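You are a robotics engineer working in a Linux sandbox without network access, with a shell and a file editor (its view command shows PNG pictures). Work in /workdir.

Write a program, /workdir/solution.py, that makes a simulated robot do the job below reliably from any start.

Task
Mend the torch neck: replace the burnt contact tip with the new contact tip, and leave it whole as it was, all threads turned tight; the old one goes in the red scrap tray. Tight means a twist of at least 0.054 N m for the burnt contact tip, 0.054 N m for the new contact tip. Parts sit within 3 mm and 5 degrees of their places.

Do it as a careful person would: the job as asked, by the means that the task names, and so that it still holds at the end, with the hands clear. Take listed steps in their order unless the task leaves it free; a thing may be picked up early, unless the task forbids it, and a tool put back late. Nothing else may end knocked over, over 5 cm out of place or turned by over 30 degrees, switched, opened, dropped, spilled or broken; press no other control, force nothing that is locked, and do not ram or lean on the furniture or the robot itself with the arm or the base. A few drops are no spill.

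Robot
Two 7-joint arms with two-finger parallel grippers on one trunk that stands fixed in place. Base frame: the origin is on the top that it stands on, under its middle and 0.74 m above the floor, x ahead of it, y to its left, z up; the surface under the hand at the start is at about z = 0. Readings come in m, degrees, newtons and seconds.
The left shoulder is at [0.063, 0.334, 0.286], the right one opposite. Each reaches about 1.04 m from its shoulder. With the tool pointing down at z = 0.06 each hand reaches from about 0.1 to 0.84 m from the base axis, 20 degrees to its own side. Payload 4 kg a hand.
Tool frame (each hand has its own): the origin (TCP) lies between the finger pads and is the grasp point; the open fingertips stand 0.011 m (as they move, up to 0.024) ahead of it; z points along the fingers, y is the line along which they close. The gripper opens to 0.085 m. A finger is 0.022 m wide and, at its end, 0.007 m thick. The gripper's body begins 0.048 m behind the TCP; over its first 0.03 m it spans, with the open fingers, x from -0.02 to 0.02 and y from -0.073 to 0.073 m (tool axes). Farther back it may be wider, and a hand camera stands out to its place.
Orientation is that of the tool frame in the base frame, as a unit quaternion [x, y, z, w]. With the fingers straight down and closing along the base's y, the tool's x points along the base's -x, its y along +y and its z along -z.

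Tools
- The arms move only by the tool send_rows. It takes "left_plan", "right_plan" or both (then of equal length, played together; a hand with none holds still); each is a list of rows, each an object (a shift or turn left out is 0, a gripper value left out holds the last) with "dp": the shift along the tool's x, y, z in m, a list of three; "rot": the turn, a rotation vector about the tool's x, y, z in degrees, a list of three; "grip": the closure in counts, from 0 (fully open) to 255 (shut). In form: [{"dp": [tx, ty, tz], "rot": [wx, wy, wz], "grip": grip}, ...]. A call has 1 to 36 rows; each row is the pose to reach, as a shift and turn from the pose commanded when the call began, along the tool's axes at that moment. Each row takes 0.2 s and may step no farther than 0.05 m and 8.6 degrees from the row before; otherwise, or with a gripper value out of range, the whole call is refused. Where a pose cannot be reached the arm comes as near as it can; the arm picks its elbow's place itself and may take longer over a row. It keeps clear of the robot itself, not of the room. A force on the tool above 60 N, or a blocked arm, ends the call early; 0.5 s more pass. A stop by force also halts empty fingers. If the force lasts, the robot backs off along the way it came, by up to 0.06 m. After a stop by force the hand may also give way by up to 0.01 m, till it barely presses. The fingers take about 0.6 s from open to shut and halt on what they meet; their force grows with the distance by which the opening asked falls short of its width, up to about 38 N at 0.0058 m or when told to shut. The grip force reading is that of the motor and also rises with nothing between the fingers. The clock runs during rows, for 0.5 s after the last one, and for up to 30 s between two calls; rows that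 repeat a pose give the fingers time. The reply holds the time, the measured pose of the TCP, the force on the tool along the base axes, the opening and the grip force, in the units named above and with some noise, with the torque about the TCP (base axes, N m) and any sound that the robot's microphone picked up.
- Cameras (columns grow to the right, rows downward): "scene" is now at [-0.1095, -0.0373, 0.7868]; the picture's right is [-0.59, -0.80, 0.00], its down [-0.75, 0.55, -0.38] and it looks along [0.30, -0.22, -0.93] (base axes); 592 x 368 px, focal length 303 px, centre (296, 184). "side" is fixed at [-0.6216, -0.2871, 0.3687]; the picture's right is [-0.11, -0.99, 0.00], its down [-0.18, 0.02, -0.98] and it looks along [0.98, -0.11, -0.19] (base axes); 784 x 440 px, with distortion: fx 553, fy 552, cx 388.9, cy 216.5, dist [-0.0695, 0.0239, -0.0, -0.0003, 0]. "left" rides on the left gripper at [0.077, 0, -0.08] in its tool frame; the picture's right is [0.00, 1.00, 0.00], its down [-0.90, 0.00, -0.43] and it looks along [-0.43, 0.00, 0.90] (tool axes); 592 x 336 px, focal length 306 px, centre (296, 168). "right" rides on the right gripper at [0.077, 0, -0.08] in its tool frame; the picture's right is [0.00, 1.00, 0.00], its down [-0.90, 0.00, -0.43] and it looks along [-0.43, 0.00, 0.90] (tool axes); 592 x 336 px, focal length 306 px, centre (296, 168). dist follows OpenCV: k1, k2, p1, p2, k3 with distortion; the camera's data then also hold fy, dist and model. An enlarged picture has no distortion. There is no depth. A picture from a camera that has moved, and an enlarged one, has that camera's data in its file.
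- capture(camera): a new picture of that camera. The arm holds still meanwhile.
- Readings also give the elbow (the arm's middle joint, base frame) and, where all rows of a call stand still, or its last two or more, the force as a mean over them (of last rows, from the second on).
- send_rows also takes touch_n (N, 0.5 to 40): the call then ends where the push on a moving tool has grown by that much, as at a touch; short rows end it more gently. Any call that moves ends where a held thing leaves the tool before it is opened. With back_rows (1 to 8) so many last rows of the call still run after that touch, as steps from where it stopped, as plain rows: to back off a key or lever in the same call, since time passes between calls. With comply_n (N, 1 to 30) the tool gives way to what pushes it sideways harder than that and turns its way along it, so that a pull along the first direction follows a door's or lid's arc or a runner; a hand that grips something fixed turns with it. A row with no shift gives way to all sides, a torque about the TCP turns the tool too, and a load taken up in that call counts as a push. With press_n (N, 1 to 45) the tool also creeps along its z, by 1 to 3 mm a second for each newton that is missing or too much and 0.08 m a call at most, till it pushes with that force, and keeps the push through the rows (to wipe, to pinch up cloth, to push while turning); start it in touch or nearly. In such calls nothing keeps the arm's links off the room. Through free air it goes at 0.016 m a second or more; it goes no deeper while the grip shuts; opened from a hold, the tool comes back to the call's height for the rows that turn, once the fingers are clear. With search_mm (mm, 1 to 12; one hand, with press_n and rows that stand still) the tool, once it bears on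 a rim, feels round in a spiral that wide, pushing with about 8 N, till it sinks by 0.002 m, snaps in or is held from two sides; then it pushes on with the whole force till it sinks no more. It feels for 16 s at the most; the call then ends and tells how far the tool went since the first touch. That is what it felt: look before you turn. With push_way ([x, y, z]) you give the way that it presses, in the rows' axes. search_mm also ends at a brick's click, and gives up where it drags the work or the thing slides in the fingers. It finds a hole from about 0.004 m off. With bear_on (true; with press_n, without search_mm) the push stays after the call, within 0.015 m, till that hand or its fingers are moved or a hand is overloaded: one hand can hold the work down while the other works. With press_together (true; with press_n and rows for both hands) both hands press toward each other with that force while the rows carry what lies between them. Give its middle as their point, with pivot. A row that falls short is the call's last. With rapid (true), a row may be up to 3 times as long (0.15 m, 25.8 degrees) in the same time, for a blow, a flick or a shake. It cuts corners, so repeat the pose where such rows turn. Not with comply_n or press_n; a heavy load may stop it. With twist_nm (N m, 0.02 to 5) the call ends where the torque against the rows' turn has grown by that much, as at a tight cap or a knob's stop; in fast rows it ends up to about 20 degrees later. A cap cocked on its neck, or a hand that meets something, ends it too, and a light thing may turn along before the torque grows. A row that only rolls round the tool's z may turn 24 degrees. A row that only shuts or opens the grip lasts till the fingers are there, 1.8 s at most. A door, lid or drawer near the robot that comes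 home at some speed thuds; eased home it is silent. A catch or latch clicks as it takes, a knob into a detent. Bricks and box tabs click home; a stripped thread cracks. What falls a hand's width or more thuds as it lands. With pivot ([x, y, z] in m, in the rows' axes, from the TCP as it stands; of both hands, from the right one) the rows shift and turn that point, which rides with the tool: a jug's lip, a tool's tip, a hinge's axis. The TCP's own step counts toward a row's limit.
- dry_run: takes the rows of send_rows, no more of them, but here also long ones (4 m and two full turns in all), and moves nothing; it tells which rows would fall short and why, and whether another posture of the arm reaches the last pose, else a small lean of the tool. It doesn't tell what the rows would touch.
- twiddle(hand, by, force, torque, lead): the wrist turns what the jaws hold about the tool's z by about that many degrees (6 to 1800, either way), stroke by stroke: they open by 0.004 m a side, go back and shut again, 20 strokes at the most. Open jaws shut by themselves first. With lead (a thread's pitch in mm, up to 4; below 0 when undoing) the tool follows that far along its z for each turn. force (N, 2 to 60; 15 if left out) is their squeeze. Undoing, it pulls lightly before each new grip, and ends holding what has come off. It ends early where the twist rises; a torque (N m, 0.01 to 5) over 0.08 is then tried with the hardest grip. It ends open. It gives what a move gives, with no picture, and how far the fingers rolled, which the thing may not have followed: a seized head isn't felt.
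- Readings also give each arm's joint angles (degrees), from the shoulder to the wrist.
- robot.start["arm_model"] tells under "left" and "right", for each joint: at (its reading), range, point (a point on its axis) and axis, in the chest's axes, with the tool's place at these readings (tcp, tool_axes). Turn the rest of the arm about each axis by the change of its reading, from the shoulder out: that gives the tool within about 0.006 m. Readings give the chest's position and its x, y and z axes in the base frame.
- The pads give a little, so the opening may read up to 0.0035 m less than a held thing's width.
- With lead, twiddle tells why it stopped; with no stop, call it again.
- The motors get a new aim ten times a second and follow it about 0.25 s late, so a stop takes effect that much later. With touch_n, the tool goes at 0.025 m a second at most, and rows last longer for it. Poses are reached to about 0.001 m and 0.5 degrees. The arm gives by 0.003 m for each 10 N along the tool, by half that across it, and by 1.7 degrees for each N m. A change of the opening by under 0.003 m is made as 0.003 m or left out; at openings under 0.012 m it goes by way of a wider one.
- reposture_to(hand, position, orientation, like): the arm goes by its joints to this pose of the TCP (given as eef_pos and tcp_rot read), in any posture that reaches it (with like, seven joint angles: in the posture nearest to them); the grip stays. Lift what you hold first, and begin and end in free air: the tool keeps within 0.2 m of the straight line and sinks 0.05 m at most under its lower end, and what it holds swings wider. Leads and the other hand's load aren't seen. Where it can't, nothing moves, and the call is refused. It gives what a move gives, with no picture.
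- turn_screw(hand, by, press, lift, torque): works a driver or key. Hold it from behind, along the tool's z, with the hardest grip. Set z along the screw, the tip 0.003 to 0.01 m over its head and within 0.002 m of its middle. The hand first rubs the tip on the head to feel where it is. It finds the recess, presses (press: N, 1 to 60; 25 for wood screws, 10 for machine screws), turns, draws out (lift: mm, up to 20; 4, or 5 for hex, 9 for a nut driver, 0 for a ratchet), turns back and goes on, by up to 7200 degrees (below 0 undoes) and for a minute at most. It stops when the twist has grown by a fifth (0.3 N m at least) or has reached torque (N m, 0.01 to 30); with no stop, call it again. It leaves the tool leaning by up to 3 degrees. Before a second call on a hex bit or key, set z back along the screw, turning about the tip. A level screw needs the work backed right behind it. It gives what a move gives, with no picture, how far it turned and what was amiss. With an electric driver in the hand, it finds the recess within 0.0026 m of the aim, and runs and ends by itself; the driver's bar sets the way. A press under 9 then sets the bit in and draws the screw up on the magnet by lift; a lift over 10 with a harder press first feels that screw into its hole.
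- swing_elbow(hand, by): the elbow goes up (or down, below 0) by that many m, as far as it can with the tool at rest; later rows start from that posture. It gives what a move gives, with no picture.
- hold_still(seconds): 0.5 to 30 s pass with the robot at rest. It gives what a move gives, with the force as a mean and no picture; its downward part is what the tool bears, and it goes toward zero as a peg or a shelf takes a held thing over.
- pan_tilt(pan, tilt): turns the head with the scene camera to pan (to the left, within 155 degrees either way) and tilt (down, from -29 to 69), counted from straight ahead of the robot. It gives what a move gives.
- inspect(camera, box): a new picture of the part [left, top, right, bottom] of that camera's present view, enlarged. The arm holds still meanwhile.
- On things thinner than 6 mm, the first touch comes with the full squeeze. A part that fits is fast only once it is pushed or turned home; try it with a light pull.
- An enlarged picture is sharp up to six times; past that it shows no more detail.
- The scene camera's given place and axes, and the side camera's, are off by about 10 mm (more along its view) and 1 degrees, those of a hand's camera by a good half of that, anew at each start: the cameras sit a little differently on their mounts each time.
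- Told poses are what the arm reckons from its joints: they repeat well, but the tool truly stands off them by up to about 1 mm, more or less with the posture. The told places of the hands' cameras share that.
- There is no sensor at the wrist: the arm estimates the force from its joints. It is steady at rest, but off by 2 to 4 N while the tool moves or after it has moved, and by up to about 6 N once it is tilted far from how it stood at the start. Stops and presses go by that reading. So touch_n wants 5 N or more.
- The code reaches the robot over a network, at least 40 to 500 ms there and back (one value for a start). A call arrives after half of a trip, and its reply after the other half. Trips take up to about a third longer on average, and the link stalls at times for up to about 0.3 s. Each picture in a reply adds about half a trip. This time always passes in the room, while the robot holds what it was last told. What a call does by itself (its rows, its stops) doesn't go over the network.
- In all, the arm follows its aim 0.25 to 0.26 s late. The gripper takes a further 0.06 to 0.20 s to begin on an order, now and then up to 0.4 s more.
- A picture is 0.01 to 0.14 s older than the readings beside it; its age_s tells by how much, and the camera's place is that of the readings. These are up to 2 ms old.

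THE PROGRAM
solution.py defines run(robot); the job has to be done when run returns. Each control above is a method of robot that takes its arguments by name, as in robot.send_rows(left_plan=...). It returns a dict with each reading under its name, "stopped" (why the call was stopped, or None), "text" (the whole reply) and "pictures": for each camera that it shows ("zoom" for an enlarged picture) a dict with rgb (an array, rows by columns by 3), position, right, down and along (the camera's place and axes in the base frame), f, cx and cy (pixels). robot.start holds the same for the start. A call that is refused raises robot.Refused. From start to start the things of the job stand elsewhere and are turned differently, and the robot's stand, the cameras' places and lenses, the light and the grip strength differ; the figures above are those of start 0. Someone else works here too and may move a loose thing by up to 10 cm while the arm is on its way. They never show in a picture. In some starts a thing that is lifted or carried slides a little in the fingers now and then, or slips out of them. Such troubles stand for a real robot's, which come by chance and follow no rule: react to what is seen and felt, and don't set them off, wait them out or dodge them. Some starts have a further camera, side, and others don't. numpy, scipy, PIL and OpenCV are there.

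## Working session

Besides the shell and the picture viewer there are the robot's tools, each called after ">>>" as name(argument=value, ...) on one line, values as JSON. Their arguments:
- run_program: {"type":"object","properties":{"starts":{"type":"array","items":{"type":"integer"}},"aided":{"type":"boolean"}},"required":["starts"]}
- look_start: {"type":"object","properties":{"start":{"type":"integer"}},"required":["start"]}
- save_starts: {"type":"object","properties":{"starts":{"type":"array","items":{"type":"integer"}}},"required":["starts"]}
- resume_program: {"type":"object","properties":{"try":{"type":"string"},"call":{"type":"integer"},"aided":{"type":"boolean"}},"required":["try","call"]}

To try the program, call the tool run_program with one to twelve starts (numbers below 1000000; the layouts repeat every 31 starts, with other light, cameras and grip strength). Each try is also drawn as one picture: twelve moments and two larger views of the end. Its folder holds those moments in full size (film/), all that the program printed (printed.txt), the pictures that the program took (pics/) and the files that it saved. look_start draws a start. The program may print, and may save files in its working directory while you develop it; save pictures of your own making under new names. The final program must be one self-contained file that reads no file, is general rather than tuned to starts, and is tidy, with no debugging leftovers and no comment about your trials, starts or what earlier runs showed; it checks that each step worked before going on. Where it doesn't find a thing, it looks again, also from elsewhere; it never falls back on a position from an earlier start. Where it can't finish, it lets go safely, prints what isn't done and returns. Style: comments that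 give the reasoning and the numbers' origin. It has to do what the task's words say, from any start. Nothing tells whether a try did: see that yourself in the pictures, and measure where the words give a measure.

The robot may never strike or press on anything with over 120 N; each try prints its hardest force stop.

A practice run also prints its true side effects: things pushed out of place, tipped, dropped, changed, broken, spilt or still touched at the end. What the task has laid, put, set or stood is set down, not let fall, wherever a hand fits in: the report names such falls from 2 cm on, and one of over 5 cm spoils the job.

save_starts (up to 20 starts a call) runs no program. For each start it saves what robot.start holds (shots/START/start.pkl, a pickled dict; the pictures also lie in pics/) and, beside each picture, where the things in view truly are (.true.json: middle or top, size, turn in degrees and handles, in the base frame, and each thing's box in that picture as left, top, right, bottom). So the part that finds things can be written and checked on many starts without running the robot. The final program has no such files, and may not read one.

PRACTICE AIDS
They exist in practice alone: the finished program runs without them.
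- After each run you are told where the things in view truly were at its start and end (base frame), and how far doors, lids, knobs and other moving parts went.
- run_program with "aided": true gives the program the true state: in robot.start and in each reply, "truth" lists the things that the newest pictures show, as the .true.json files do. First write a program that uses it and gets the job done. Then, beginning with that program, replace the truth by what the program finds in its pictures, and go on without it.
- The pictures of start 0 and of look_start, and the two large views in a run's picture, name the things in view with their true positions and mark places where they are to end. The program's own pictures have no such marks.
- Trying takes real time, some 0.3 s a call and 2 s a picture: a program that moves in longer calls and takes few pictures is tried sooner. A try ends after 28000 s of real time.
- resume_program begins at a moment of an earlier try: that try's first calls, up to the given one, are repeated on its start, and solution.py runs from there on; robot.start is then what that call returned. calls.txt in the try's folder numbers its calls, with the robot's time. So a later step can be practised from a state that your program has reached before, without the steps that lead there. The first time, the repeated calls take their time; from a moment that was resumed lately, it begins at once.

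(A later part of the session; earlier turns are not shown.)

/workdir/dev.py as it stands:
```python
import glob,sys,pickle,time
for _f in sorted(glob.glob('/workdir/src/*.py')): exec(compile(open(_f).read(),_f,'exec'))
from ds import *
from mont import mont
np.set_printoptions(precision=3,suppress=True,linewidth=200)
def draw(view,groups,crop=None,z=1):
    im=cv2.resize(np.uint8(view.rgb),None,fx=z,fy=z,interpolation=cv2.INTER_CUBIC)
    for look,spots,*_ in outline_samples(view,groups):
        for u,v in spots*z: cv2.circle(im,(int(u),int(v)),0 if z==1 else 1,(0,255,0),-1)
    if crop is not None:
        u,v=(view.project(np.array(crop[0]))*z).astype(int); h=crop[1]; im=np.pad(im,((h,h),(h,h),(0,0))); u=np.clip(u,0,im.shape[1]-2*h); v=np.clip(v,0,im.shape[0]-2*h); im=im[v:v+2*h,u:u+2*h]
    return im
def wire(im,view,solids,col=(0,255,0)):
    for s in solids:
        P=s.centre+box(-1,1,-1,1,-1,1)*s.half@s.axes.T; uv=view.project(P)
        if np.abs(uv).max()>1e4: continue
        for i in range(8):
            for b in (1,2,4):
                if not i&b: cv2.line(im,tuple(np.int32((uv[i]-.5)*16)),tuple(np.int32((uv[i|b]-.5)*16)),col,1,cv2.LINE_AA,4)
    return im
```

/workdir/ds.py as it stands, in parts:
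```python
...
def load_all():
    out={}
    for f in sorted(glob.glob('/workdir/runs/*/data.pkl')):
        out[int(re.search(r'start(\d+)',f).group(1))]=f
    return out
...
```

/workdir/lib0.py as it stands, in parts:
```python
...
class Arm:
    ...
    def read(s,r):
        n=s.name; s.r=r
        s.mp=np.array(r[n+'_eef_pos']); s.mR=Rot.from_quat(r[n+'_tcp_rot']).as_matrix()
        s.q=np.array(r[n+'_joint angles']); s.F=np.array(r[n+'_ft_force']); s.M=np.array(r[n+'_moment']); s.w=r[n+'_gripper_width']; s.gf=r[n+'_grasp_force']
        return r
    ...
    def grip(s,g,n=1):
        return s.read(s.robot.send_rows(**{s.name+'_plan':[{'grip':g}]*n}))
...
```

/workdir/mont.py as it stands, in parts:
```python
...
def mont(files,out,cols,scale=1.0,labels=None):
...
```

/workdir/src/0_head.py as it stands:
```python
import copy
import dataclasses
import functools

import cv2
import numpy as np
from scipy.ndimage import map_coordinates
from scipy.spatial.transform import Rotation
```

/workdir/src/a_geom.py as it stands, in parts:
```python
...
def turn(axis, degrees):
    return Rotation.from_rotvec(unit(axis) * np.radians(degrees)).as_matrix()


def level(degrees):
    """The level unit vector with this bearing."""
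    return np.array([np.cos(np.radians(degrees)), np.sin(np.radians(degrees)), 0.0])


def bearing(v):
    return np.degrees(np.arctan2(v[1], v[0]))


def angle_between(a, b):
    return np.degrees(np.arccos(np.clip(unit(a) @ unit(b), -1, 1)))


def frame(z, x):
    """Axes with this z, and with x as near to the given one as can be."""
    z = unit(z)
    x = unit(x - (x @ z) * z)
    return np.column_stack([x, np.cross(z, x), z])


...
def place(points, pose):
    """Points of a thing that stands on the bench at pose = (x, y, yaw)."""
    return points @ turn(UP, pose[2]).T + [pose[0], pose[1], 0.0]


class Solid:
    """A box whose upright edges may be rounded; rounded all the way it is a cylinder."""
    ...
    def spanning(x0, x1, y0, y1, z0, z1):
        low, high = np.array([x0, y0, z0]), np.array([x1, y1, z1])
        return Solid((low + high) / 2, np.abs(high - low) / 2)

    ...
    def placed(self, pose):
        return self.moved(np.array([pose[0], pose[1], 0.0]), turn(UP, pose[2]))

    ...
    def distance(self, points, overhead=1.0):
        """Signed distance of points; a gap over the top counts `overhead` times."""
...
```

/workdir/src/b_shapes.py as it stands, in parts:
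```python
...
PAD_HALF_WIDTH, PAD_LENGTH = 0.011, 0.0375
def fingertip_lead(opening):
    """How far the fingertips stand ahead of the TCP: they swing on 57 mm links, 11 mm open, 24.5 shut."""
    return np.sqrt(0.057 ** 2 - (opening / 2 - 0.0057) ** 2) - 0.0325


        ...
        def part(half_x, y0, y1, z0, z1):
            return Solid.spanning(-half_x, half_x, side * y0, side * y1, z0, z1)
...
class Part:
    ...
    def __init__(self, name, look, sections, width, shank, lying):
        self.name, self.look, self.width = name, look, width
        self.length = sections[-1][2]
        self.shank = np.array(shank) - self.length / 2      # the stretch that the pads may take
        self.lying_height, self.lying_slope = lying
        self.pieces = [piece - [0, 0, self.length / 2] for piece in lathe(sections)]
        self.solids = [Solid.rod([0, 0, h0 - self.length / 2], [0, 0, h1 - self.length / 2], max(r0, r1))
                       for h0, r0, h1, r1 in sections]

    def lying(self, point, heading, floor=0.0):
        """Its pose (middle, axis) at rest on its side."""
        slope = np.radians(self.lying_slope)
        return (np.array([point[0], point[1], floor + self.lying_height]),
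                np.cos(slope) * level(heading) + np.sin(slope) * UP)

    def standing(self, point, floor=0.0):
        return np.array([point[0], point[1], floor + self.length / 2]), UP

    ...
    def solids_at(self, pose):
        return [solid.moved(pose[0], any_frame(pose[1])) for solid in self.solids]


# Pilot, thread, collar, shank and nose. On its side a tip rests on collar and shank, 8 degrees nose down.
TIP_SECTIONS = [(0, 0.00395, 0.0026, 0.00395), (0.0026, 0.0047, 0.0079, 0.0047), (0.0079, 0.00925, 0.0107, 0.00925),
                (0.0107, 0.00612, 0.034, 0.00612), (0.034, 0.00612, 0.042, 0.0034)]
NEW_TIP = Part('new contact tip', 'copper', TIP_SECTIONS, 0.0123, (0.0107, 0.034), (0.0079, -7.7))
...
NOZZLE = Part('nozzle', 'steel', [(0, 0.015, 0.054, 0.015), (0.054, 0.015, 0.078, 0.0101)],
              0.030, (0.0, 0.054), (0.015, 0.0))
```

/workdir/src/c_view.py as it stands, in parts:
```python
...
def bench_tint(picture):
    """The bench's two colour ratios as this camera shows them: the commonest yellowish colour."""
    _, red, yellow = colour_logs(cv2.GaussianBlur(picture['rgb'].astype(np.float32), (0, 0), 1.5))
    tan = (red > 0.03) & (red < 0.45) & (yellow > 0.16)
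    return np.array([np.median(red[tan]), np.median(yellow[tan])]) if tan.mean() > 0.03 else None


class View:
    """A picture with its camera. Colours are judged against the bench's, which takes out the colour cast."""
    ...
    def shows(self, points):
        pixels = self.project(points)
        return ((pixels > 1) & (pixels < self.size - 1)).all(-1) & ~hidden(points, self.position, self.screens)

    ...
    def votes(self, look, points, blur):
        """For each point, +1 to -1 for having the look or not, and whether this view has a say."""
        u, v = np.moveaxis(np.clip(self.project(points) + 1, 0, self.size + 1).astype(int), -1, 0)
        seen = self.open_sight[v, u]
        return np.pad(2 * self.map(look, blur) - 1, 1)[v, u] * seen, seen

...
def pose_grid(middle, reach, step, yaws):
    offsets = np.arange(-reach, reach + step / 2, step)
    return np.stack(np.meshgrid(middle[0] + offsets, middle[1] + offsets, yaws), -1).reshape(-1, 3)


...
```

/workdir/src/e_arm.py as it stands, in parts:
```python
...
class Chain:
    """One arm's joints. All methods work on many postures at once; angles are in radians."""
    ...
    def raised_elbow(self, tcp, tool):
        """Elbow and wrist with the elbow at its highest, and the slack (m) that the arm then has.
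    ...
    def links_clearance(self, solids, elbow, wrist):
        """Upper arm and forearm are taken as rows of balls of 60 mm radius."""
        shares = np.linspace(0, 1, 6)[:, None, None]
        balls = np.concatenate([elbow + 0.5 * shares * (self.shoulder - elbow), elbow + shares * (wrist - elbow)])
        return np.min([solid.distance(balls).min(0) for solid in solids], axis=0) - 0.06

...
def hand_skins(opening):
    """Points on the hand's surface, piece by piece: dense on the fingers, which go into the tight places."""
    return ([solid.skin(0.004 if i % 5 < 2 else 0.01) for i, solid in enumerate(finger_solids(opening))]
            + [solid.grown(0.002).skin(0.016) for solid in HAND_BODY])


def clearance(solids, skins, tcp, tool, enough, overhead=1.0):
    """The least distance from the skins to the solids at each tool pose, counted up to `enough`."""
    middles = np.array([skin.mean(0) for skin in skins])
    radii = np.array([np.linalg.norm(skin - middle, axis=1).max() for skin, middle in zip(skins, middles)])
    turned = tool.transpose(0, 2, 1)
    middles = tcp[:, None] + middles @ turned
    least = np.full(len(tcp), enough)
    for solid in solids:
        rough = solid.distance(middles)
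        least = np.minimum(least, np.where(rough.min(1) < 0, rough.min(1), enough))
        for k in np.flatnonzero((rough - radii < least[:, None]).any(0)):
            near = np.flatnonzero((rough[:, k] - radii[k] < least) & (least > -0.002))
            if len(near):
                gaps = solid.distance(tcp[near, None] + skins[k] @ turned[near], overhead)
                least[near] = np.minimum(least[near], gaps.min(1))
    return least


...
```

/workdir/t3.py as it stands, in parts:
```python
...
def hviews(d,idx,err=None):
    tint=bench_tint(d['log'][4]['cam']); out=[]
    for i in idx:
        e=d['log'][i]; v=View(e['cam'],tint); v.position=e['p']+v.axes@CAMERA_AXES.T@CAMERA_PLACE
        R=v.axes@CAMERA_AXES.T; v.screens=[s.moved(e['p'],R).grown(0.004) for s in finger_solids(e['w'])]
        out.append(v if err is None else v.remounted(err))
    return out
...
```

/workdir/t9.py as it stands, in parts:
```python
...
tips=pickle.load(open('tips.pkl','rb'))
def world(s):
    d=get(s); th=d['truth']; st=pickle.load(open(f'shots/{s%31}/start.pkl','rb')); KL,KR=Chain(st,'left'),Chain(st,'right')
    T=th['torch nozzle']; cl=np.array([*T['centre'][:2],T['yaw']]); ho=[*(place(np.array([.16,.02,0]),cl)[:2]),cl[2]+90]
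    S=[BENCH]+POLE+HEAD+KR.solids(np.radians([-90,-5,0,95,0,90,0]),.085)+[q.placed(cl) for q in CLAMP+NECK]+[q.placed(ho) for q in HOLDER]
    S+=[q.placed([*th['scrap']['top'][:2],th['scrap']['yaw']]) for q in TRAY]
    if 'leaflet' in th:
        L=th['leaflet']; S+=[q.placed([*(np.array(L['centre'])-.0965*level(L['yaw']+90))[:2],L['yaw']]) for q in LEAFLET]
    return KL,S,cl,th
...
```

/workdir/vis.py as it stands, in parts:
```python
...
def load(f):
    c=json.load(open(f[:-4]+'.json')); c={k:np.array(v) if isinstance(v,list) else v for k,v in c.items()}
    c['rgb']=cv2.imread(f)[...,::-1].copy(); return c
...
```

```bash
cd /workdir && python3 - <<'E'
s=open('/workdir/src/e_arm.py').read()
s=s.replace('''        least = np.minimum(least, np.where(rough.min(1) < 0, rough.min(1), enough))
''','''        least = np.minimum(least, np.where(rough.min(1) < 0, rough.min(1) - 0.005, enough))
''').replace("(least > -0.002))","(least > -0.005))")
open('/workdir/src/e_arm.py','w').write(s)
s=open('/workdir/src/b_shapes.py').read()
s=s.replace('''TIP_SECTIONS = [''','''TIP_SECTIONS = [''')
s=s.replace('''        self.length = sections[-1][2]
''','''        self.length = sections[-1][2]
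        self.cylinders = [(h0 - self.length / 2, h1 - self.length / 2, r0) for h0, r0, h1, r1 in sections if r0 == r1]
''')
s=s.replace("0.030, (0.0, 0.054), (0.015, 0.0))","0.030, (0.018, 0.054), (0.015, 0.0))")
open('/workdir/src/b_shapes.py','w').write(s)
E
cat > src/f_hold.py <<'E'


# ---------------------------------------------------------------- ways to hold a part

@dataclasses.dataclass(eq=False)
class Hold:
    """The tool's pose in a part's frame, with the opening before and after the jaws shut."""
    tcp: np.ndarray
    tool: np.ndarray
    opening: float
    width: float

    @property
    def slant(self):
        """Degrees between the fingers and the part's axis; 0 is straight from its upper end."""
        return angle_between(-self.tool[:, 2], UP)

    def at(self, middles, frames):
        """The tool's poses for a part at these places and with these axes."""
        return middles + frames @ self.tcp, frames @ self.tool


def shank_hold(part, slant, dip):
    """Pads on the shank, as low as the collar allows. Their lowest corner reaches `dip` past the axis."""
    cos, sin = np.cos(np.radians(slant)), np.sin(np.radians(slant))
    tool = frame([-sin, 0, -cos], np.array([cos, 0, -sin]))
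    pad = Solid.spanning(-PAD_HALF_WIDTH, PAD_HALF_WIDTH, 0, 0, -PAD_LENGTH, 0).skin(0.0005) @ tool.T
    fingertip = np.array([-dip - pad[:, 0].min(), 0, 0])
    # In the plane of the pads a collar is 7.5 mm wide to each side; they keep 2.5 mm above it.
    fingertip[2] = part.shank[0] + 0.0025 - pad[np.abs(pad[:, 0] + fingertip[0]) < 0.0075, 2].min()
    return Hold(fingertip - fingertip_lead(part.width) * tool[:, 2], tool, round(part.width + 0.014, 3), part.width)


def top_hold(part):
    return shank_hold(part, 0, PAD_HALF_WIDTH)


def slanted_holds(part):
    """Holds that take a lying part off the bench and stand it upright, with about half the turn at each end."""
    return [shank_hold(part, slant, part.width / 2 - 0.0011) for slant in (50, 54, 46, 58, 42, 62)]


def spun_frames(pose, step=15):
    """A turned part may be held from any side: all round if it is upright, else from near above."""
    if pose[1][2] > 0.9:
        return np.array([frame(pose[1], level(spin)) for spin in range(0, 360, step)])
    return np.array([turn(pose[1], spin) @ frame(pose[1], UP) for spin in (0, 5, -5, 10, -10)])


def room(chain, solids, tcp, tool, openings, enough=0.012):
    """The least gap that hand and arm keep at each pose. Heights are known well and the hand comes down
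    by feel, so a gap over something's top counts sixfold."""
    elbow, wrist, slack = chain.raised_elbow(tcp, tool)
    least = np.minimum(np.minimum(0.5 * slack, chain.links_clearance(solids, elbow, wrist) - 0.005), enough)
    for opening in openings:
        alive = np.flatnonzero(least > -0.005)
        gaps = clearance(solids + chain.column, hand_skins(opening), tcp[alive], tool[alive], enough, 6.0)
        least[alive] = np.minimum(least[alive], gaps)
    return least


def free_grips(chain, solids, part, pose):
    """Grips that lift a lying part out of a tight place, best first, as (worth, tcp, tool, hold).

    Random grips are bred toward the most room. The pads may take any cylindrical stretch or the two
    end faces, a little off centre or askew, since shutting jaws draw the part into line."""
    rng, axes, found = np.random.default_rng(0), frame(pose[1], UP), []
    skin = np.vstack([solid.skin(0.003) for solid in part.solids])
    kinds = [(2 * radius, (low, high), 0) for low, high, radius in part.cylinders if 2 * radius > 0.009]
    kinds += [(part.length, (0, 0), 90)] if part.length < 0.06 else []
    for (width, (low, high), across), flip, spare in itertools.product(kinds, (0, 180), (0.004, 0.007)):
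        opening = round(width + 2 * spare, 3)
        square = frame([-1, 0, 0], -UP) @ turn(UP, across + flip)
        bearing_line = np.outer(np.linspace(low, high, 12) if not across else [-width / 2, width / 2], UP)
        # Genes: slant, lean and skew (degrees), and the fingertips' place in the part's frame.
        middle = [-part.lying_slope * (not across), 0, 0, -0.003, 0, (low + high) / 2]
        spread = np.array([8 if across else 22, 16, 8, 0.002, 0.004 if across else 0.001, 0.002 if across else 0.008])
        genes = middle + spread * rng.normal(size=(600, 6))
        for generation in range(5):
            tool = Rotation.from_euler('ZXY', genes[:, [1, 2, 0]], degrees=True).as_matrix() @ square

            def from_fingertips(points):
                return np.moveaxis((points - genes[:, None, 3:]) @ tool, -1, 0)
            x, y, z = from_fingertips(bearing_line)
            borne = ((np.abs(x) < PAD_HALF_WIDTH - 0.0015) & (z < -0.0015)).mean(1)
            x, y, z = from_fingertips(skin)
            swept = (np.abs(x) < PAD_HALF_WIDTH + 0.0015) & (z < 0.0015)
            valid = borne > 0.9 if across else borne * (high - low) >= min(0.005, 0.9 * (high - low))
            if not across:
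                valid &= ~(swept & (np.hypot(skin[:, 0], skin[:, 1]) > width / 2 + 0.001)).any(1)
            keep = np.flatnonzero(valid & (np.abs(genes[:, 2]) < 22))
            if not len(keep):
                break
            tcp = pose[0] + (genes[keep, 3:] - fingertip_lead(width) * tool[keep, :, 2]) @ axes.T
            gaps = np.minimum(room(chain, solids, tcp, axes @ tool[keep], (opening, width), 0.007),
                              opening / 2 - (np.abs(y) * swept).max(1)[keep])
            firmness = np.minimum(borne[keep] * (high - low), 0.012) if not across else 0.006
            worth = gaps + 0.15 * firmness - 3e-5 * np.abs(genes[keep, :3]) @ [0.3, 0.5, 1]
            order = np.argsort(-worth)[:10]
            best, best_tool = genes[keep[order[0]]], tool[keep[order[0]]]
            offspring = np.repeat(genes[keep[order]], 15, 0)
            genes = np.vstack([genes[keep[order]], offspring + 0.4 * 0.75 ** generation * spread * rng.normal(size=offspring.shape)])
        else:
            if gaps[order[0]] > 0.0005:
                held_tool = Rotation.from_euler('ZY', [best[1], best[0] * (not across)], degrees=True).as_matrix() @ square
                fingertips = best[3:] - held_tool[:, 1] * (best[3:] @ held_tool[:, 1])
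                hold = Hold(fingertips - fingertip_lead(width) * held_tool[:, 2], held_tool, opening, width)
                found.append((worth[order[0]], tcp[order[0]], axes @ best_tool, hold))
    return sorted(found, key=lambda grip: -grip[0])
E
sed -i 's/^import functools/import functools\nimport itertools/' src/0_head.py
cat > t10.py <<'E'
from t9 import *
for s in sorted(load_all()):
    t=time.time(); K,S,cl,th=world(s); c,a=tips[s]
    if th['new contact tip']['tilt']==98: c,a=NEW_TIP.lying(c,bearing(a),round(c[2]-.008,2))
    G=free_grips(K,S,NEW_TIP,(c,a)); P=spun_frames((c,a))
    pick=[room(K,S,*h.at(c,P),(h.opening,h.width)).max() for h in slanted_holds(NEW_TIP)]
    print(s,s%31,'direct',round(max(pick)*1e3,1),[(round(h.width*1e3),round(h.opening*1e3),round(1e3*room(K,S,p[None],R[None],(h.opening,h.width))[0],1).item(),round(angle_between(R[:,2],-UP))) for w,p,R,h in G[:4]],round(time.time()-t,1),flush=True)
E
timeout 570 python3 t10.py
```

```text
31 0 direct -66.9 [(12, 26, 7.3, 9), (12, 26, 12.0, 2), (42, 56, 9.4, 8), (42, 56, 8.1, 7)] 1.7
32 1 direct -54.6 [(12, 26, 12.0, 4), (12, 26, 12.0, 2), (42, 56, 8.8, 8), (42, 56, 8.2, 6)] 1.4
33 2 direct -40.4 [(18, 33, 6.8, 23), (18, 26, 3.3, 19), (18, 26, 2.9, 35), (12, 20, 1.1, 27)] 1.3
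34 3 direct -24.6 [(42, 56, 5.2, 3), (42, 56, 4.9, 6), (42, 50, 3.7, 8), (42, 50, 3.5, 9)] 1.6
35 4 direct -9.0 [(12, 26, 12.0, 8), (12, 26, 12.0, 1), (42, 56, 8.3, 9), (42, 56, 9.1, 5)] 1.9
36 5 direct -6.0 [(18, 33, 7.2, 7), (18, 33, 7.2, 8), (12, 26, 5.9, 17), (12, 20, 4.3, 20)] 1.7
37 6 direct -8.7 [(12, 26, 12.0, 8), (12, 26, 8.7, 7), (42, 56, 10.7, 8), (42, 56, 8.6, 7)] 1.8
38 7 direct -90.0 [(12, 26, 8.5, 11), (12, 26, 10.7, 15), (18, 33, 9.1, 4), (18, 33, 8.4, 3)] 1.5
39 8 direct -85.1 [(12, 26, 12.0, 6), (12, 26, 11.4, 12), (18, 33, 8.3, 1), (18, 33, 12.0, 3)] 1.5
40 9 direct -85.6 [(12, 26, 11.2, 5), (12, 26, 11.8, 5), (18, 33, 7.0, 4), (18, 33, 11.3, 1)] 1.6
41 10 direct -44.9 [(12, 26, 7.1, 10), (12, 26, 6.3, 11), (42, 56, 6.8, 6), (42, 56, 6.8, 7)] 1.9
42 11 direct 4.8 [(12, 26, 12.0, 8), (12, 26, 12.0, 1), (42, 56, 10.7, 8), (42, 56, 8.6, 7)] 1.8
43 12 direct -10.1 [(18, 33, 9.0, 17), (42, 56, 3.2, 6), (18, 26, 5.0, 19), (42, 50, 2.1, 6)] 1.6
44 13 direct -13.8 [(18, 33, 5.4, 17), (18, 33, 4.7, 16), (12, 26, 3.7, 10), (18, 26, 3.3, 15)] 1.4
45 14 direct -10.8 [(42, 56, 6.7, 8), (42, 56, 5.4, 14), (42, 50, 5.0, 8), (42, 50, 3.8, 15)] 2.0
46 15 direct -5.2 [(42, 56, 6.0, 9), (42, 56, 5.6, 6), (12, 26, 4.7, 7), (12, 26, 4.9, 7)] 1.9
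47 16 direct -2.6 [(12, 26, 5.3, 5), (12, 26, 4.4, 5), (12, 20, 3.4, 6), (12, 20, 2.8, 3)] 1.8
48 17 direct 0.4 [(42, 56, 6.6, 8), (42, 56, 6.6, 12), (18, 33, 7.1, 17), (18, 33, 6.9, 25)] 2.0
49 18 direct -5.3 [(18, 33, 7.6, 10), (18, 33, 8.6, 10), (12, 26, 5.0, 10), (12, 26, 4.8, 9)] 1.3
50 19 direct -22.2 [(12, 26, 8.7, 9), (18, 33, 7.9, 3), (18, 33, 9.7, 16), (42, 56, 6.6, 21)] 1.4
51 20 direct -8.4 [(12, 26, 8.3, 9), (18, 33, 6.2, 9), (12, 26, 4.9, 29), (12, 20, 4.8, 10)] 2.1
52 21 direct -25.5 [(18, 33, 7.2, 17), (18, 33, 5.7, 27), (18, 26, 5.2, 9), (18, 26, 3.7, 28)] 1.5
53 22 direct 2.9 [(42, 56, 7.4, 7), (42, 56, 6.9, 9), (12, 26, 5.9, 11), (12, 26, 5.1, 8)] 2.1
54 23 direct -3.4 [(12, 26, 6.1, 8), (12, 26, 5.7, 22), (18, 33, 6.8, 12), (18, 33, 7.0, 9)] 1.9
55 24 direct -25.2 [(12, 26, 5.6, 3), (12, 26, 6.0, 3), (12, 20, 3.9, 5), (12, 20, 3.5, 6)] 2.1
56 25 direct -21.3 [(18, 33, 4.3, 5), (42, 56, 3.4, 4), (42, 56, 3.5, 9), (42, 50, 3.0, 5)] 2.0
58 27 direct -0.6 [(12, 20, 1.6, 10), (12, 20, 1.1, 14), (12, 26, 1.3, 10)] 1.6
59 28 direct 6.6 [(12, 26, 6.6, 12), (12, 26, 6.0, 18), (18, 33, 7.9, 29), (18, 33, 7.5, 29)] 1.7
60 29 direct 2.9 [(42, 56, 12.0, 7), (18, 33, 7.9, 9), (18, 33, 10.7, 14), (12, 26, 4.7, 9)] 1.8
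61 30 direct -26.0 [(12, 26, 8.3, 1), (12, 26, 12.0, 4), (42, 56, 7.6, 5), (42, 56, 8.3, 3)] 1.6
```

```bash
cd /workdir && cat > src/g_bench.py <<'E'


# ---------------------------------------------------------------- what is known of the workplace

class Bench:
    def __init__(self):
        self.clamp = self.leaflet = self.holder = self.tray = None    # each (x, y, yaw)
        self.robot = POLE + HEAD
        self.wall = []
        self.parts = {}             # the pose of each part that isn't in the hand
        self.overviews = []
        self.spots = np.zeros((0, 3))

    def solids(self, *without):
        solids = self.robot + self.wall
        for shape, pose in ((CLAMP + NECK, self.clamp), (LEAFLET, self.leaflet), (HOLDER, self.holder), (TRAY, self.tray)):
            if pose is not None:
                solids = solids + [solid.placed(pose) for solid in shape]
        for part, pose in self.parts.items():
            if part not in without:
                solids = solids + part.solids_at(pose)
        return solids

    def gap_at(self, points, *without):
        return np.min([solid.distance(points) for solid in self.solids(*without)], axis=0)

    def map_spots(self, columns):
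        """Places on the bench where something may be set down: seen to be wood, and 6 cm from the bench's
        edge, from other people's things and from whatever no picture shows."""
        grid = pose_grid(self.clamp, 0.5, 0.01, [0.0])
        known = np.min([self.gap_at(grid)] + [solid.distance(grid) for solid in columns], axis=0) < 0.02
        wood = np.max([view.votes('wood', grid, 1)[0] for view in self.overviews], axis=0) > 0.3
        side = int(np.sqrt(len(grid)))
        inland = distance_transform_edt(np.pad((known | wood).reshape(side, side), 1))[1:-1, 1:-1] * 0.01
        inland[::2], inland[:, ::2] = 0, 0
        self.spots = grid[wood & (inland.ravel() > 0.06)]

    def open_spots(self, gap, *without):
        return self.spots[self.gap_at(self.spots + 0.003 * UP, *without) > gap]

    def wall_off(self, arm_solids):
        """Behind the leaflet there may be a wall. Stay short of the leaflet's back, or of where the robot
        already was."""
        if self.leaflet is None:
            return
        back = level(self.clamp[2] + 90)
        back *= np.sign(back[:2] @ (self.leaflet[:2] - self.clamp[:2]))
        things = arm_solids + [solid.placed(self.leaflet) for solid in LEAFLET]
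        farthest = max((solid.skin(0.05) @ back).max() for solid in things)
        self.wall = [Solid(back * (farthest + 0.5), [0.5, 2, 2], turn(UP, bearing(back)))]


def best_turns(chain, solids, hold, pose, enough=0.02):
    """The tool's poses for a hold on a part at this pose, with the room that each has; roomiest first."""
    tcp, tool = hold.at(pose[0], spun_frames(pose, 10))
    gaps = room(chain, solids, tcp, tool, (hold.opening, hold.width), enough)
    if pose[1][2] > 0.9:
        gaps = 0.7 * gaps + 0.3 * np.minimum(gaps, np.minimum(np.roll(gaps, 1), np.roll(gaps, -1)))
    return [(gaps[i], tcp[i], tool[i]) for i in np.argsort(-gaps.round(4), kind='stable')]


def staging_poses(chain, bench, part, holds, near):
    """Poses on the open bench from which one of these holds can take the part, best first.

    The part may roll a little when it is let go, so the neighbouring headings must do as well."""
    spots, headings = bench.open_spots(0.03, part), np.arange(0, 360, 15)
    lying = [part.lying((0, 0), heading) for heading in headings]
    middles = (spots[:, None] + lying[0][0] + np.zeros((len(headings), 1))).reshape(-1, 3)
    frames = np.tile([frame(axis, UP) for _, axis in lying], (len(spots), 1, 1))
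    gaps = np.max([room(chain, bench.solids(part), *hold.at(middles, frames), [hold.opening], 0.025) for hold in holds], axis=0)
    gaps = gaps.reshape(len(spots), len(headings))
    gaps = 0.5 * gaps + 0.5 * np.minimum(gaps, np.minimum(np.roll(gaps, 1, 1), np.roll(gaps, -1, 1)))
    way = np.linalg.norm(spots - near * [1, 1, 0], axis=1) + np.linalg.norm(spots[:, :2] - bench.clamp[:2], axis=1)
    worth = np.where(gaps > 0.004, gaps - 0.02 * way[:, None], -np.inf)
    for spot, heading in zip(*np.unravel_index(np.argsort(-worth, axis=None), worth.shape)):
        if np.isfinite(worth[spot, heading]):
            yield part.lying(spots[spot], headings[heading]), gaps[spot, heading]
E
sed -i 's/import map_coordinates/import distance_transform_edt, map_coordinates/' src/0_head.py
cat > t11.py <<'E'
from t3 import *
tips=pickle.load(open('tips.pkl','rb')); cal=pickle.load(open('cal.pkl','rb'))
def bench_of(s):
    d=get(s); th=d['truth']; st=pickle.load(open(f'shots/{s%31}/start.pkl','rb')); KL,KR=Chain(st,'left'),Chain(st,'right')
    T=th['torch nozzle']; b=Bench(); b.clamp=cl=np.array([*T['centre'][:2],T['yaw']]); b.holder=np.array([*(place(np.array([.16,.02,0]),cl)[:2]),cl[2]+90])
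    right=KR.solids(np.radians([-90,-5,0,95,0,90,0]),.085); b.robot=POLE+HEAD+right; b.tray=np.array([*th['scrap']['top'][:2],th['scrap']['yaw']])
    if 'leaflet' in th:
        L=th['leaflet']; b.leaflet=np.array([*(np.array(L['centre'])-.0965*level(L['yaw']+90))[:2],L['yaw']])
    b.wall_off(KL.solids(np.radians(st['left_joint angles']),.085))
    tint=bench_tint(d['log'][0]['cam']); b.overviews=[View(d['log'][0]['cam'],tint)]+hviews(d,(2,4,6),cal[s][:6])
    b.map_spots(KL.column+KR.column); return KL,b
def plan_img(b,K,extra=(),pts=()):
    g=pose_grid([.1,-.15],.45,.003,[0.]); n=int(np.sqrt(len(g))); im=np.full((n,n,3),40,np.uint8)
    for z,c in((.3,(90,90,120)),(.1,(130,130,160)),(.003,(200,200,200))):
        im[(np.min([q.distance(g+z*UP) for q in b.solids()+K.column],0)<0).reshape(n,n)]=c
    px=lambda P:tuple(np.int32((np.array(P[:2])-g[0,:2])/.003))
    for p in b.spots: cv2.circle(im,px(p),1,(160,110,40),-1)
    for a,e,c in extra: cv2.line(im,px(a),px(e),c,1); cv2.circle(im,px(a),3,c,-1)
    return np.ascontiguousarray(im[::-1])
if __name__=='__main__':
  ims=[]; S=sorted(load_all())
  for s in S:
    t=time.time(); K,b=bench_of(s); goal=NEW_TIP.standing(b.clamp,TIP_LOOSE)
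    H=[h for h in slanted_holds(NEW_TIP) if best_turns(K,b.solids(),h,goal)[0][0]>.012]
    st=list(itertools.islice(staging_poses(K,b,NEW_TIP,H[:4],tips[s][0]),3000))
    print(s,s%31,len(b.spots),[round(h.slant) for h in H],len(st),[(p[0][:2],round(bearing(p[1])),round(g*1e3)) for p,g in st[:1]],round(time.time()-t,1),flush=True)
    ims.append(plan_img(b,K,[(tips[s][0],tips[s][0]+.04*tips[s][1],(255,0,0))]+[(p[0],p[0]+.08*p[1],(0,255,0)) for p,g in st[:1]]))
  mont(ims,'v/a.png',6,0.85,[str(s) for s in S])
E
timeout 570 python3 t11.py
```

```text
31 0 578 [50, 54, 46, 58, 42, 62] 1647 [(array([ 0.175, -0.19 ]), 0, 25)] 2.1
32 1 453 [50, 54, 46, 58, 42, 62] 896 [(array([ 0.18 , -0.145]), 0, 25)] 1.2
33 2 512 [50, 54, 46, 58, 42, 62] 1557 [(array([ 0.135, -0.19 ]), 30, 25)] 1.5
34 3 550 [50, 54, 46, 58, 42, 62] 1010 [(array([-0.085, -0.17 ]), 150, 25)] 1.6
35 4 575 [50, 54, 46, 58, 42, 62] 889 [(array([ 0.18 , -0.125]), 0, 25)] 1.3
36 5 641 [50, 54, 46, 58, 42, 62] 1343 [(array([-0.085, -0.15 ]), 165, 25)] 2.0
37 6 663 [50, 54, 46, 58, 42, 62] 1616 [(array([ 0.18 , -0.085]), 15, 25)] 1.9
38 7 495 [50, 54, 46, 58, 42, 62] 607 [(array([ 0.235, -0.31 ]), 120, 25)] 1.3
39 8 566 [50, 54, 46, 58, 42, 62] 1212 [(array([ 0.155, -0.19 ]), 90, 25)] 1.6
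40 9 495 [50, 54, 46, 58, 42, 62] 1185 [(array([ 0.135, -0.19 ]), 0, 25)] 1.5
41 10 745 [50, 54, 46, 58, 42, 62] 1227 [(array([0.21 , 0.005]), 0, 25)] 2.3
42 11 509 [50, 54, 46, 58, 42, 62] 635 [(array([ 0.18 , -0.065]), 0, 25)] 1.4
43 12 696 [50, 54, 46, 58, 42, 62] 723 [(array([ 0.16 , -0.045]), 15, 25)] 1.7
44 13 534 [50, 54, 46, 58, 42, 62] 1190 [(array([ 0.095, -0.07 ]), -45, 25)] 1.3
45 14 468 [50, 54, 46, 42] 531 [(array([-0.085, -0.15 ]), 165, 25)] 1.1
46 15 465 [50, 54, 46, 42] 637 [(array([-0.085, -0.15 ]), 165, 25)] 1.2
47 16 598 [50, 54, 46, 58, 42, 62] 1185 [(array([ 0.115, -0.13 ]), -30, 25)] 1.6
48 17 470 [50, 54, 46, 58, 42, 62] 797 [(array([-0.085, -0.15 ]), 165, 25)] 1.3
49 18 603 [50, 54, 46, 58, 42, 62] 881 [(array([ 0.16 , -0.045]), 15, 25)] 1.8
50 19 548 [50, 54, 46, 58, 42, 62] 986 [(array([ 0.155, -0.19 ]), 90, 25)] 1.5
51 20 601 [50, 54, 46, 58, 42, 62] 1333 [(array([ 0.115, -0.15 ]), 0, 25)] 1.5
52 21 684 [50, 54, 46, 58, 42, 62] 1986 [(array([ 0.115, -0.17 ]), 45, 25)] 1.9
53 22 753 [50, 54, 46, 58, 42, 62] 796 [(array([ 0.16 , -0.115]), 45, 25)] 1.9
54 23 489 [50, 54, 46, 58, 42, 62] 1074 [(array([ 0.115, -0.13 ]), -30, 25)] 1.5
55 24 617 [50, 54, 46, 58, 42, 62] 1267 [(array([ 0.18 , -0.085]), 0, 25)] 1.7
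56 25 689 [50, 54, 46, 58, 42, 62] 849 [(array([ 0.18 , -0.145]), 0, 25)] 1.9
58 27 594 [50, 54, 46, 58, 42, 62] 1133 [(array([ 0.18 , -0.055]), 0, 25)] 1.6
59 28 555 [50, 54, 46, 58, 42, 62] 566 [(array([ 0.16 , -0.095]), 15, 25)] 1.3
60 29 472 [50, 54, 46, 58, 42, 62] 655 [(array([-0.085, -0.19 ]), 150, 25)] 1.1
61 30 603 [50, 54, 46, 58, 42, 62] 470 [(array([ 0.18 , -0.165]), 0, 25)] 1.3
```

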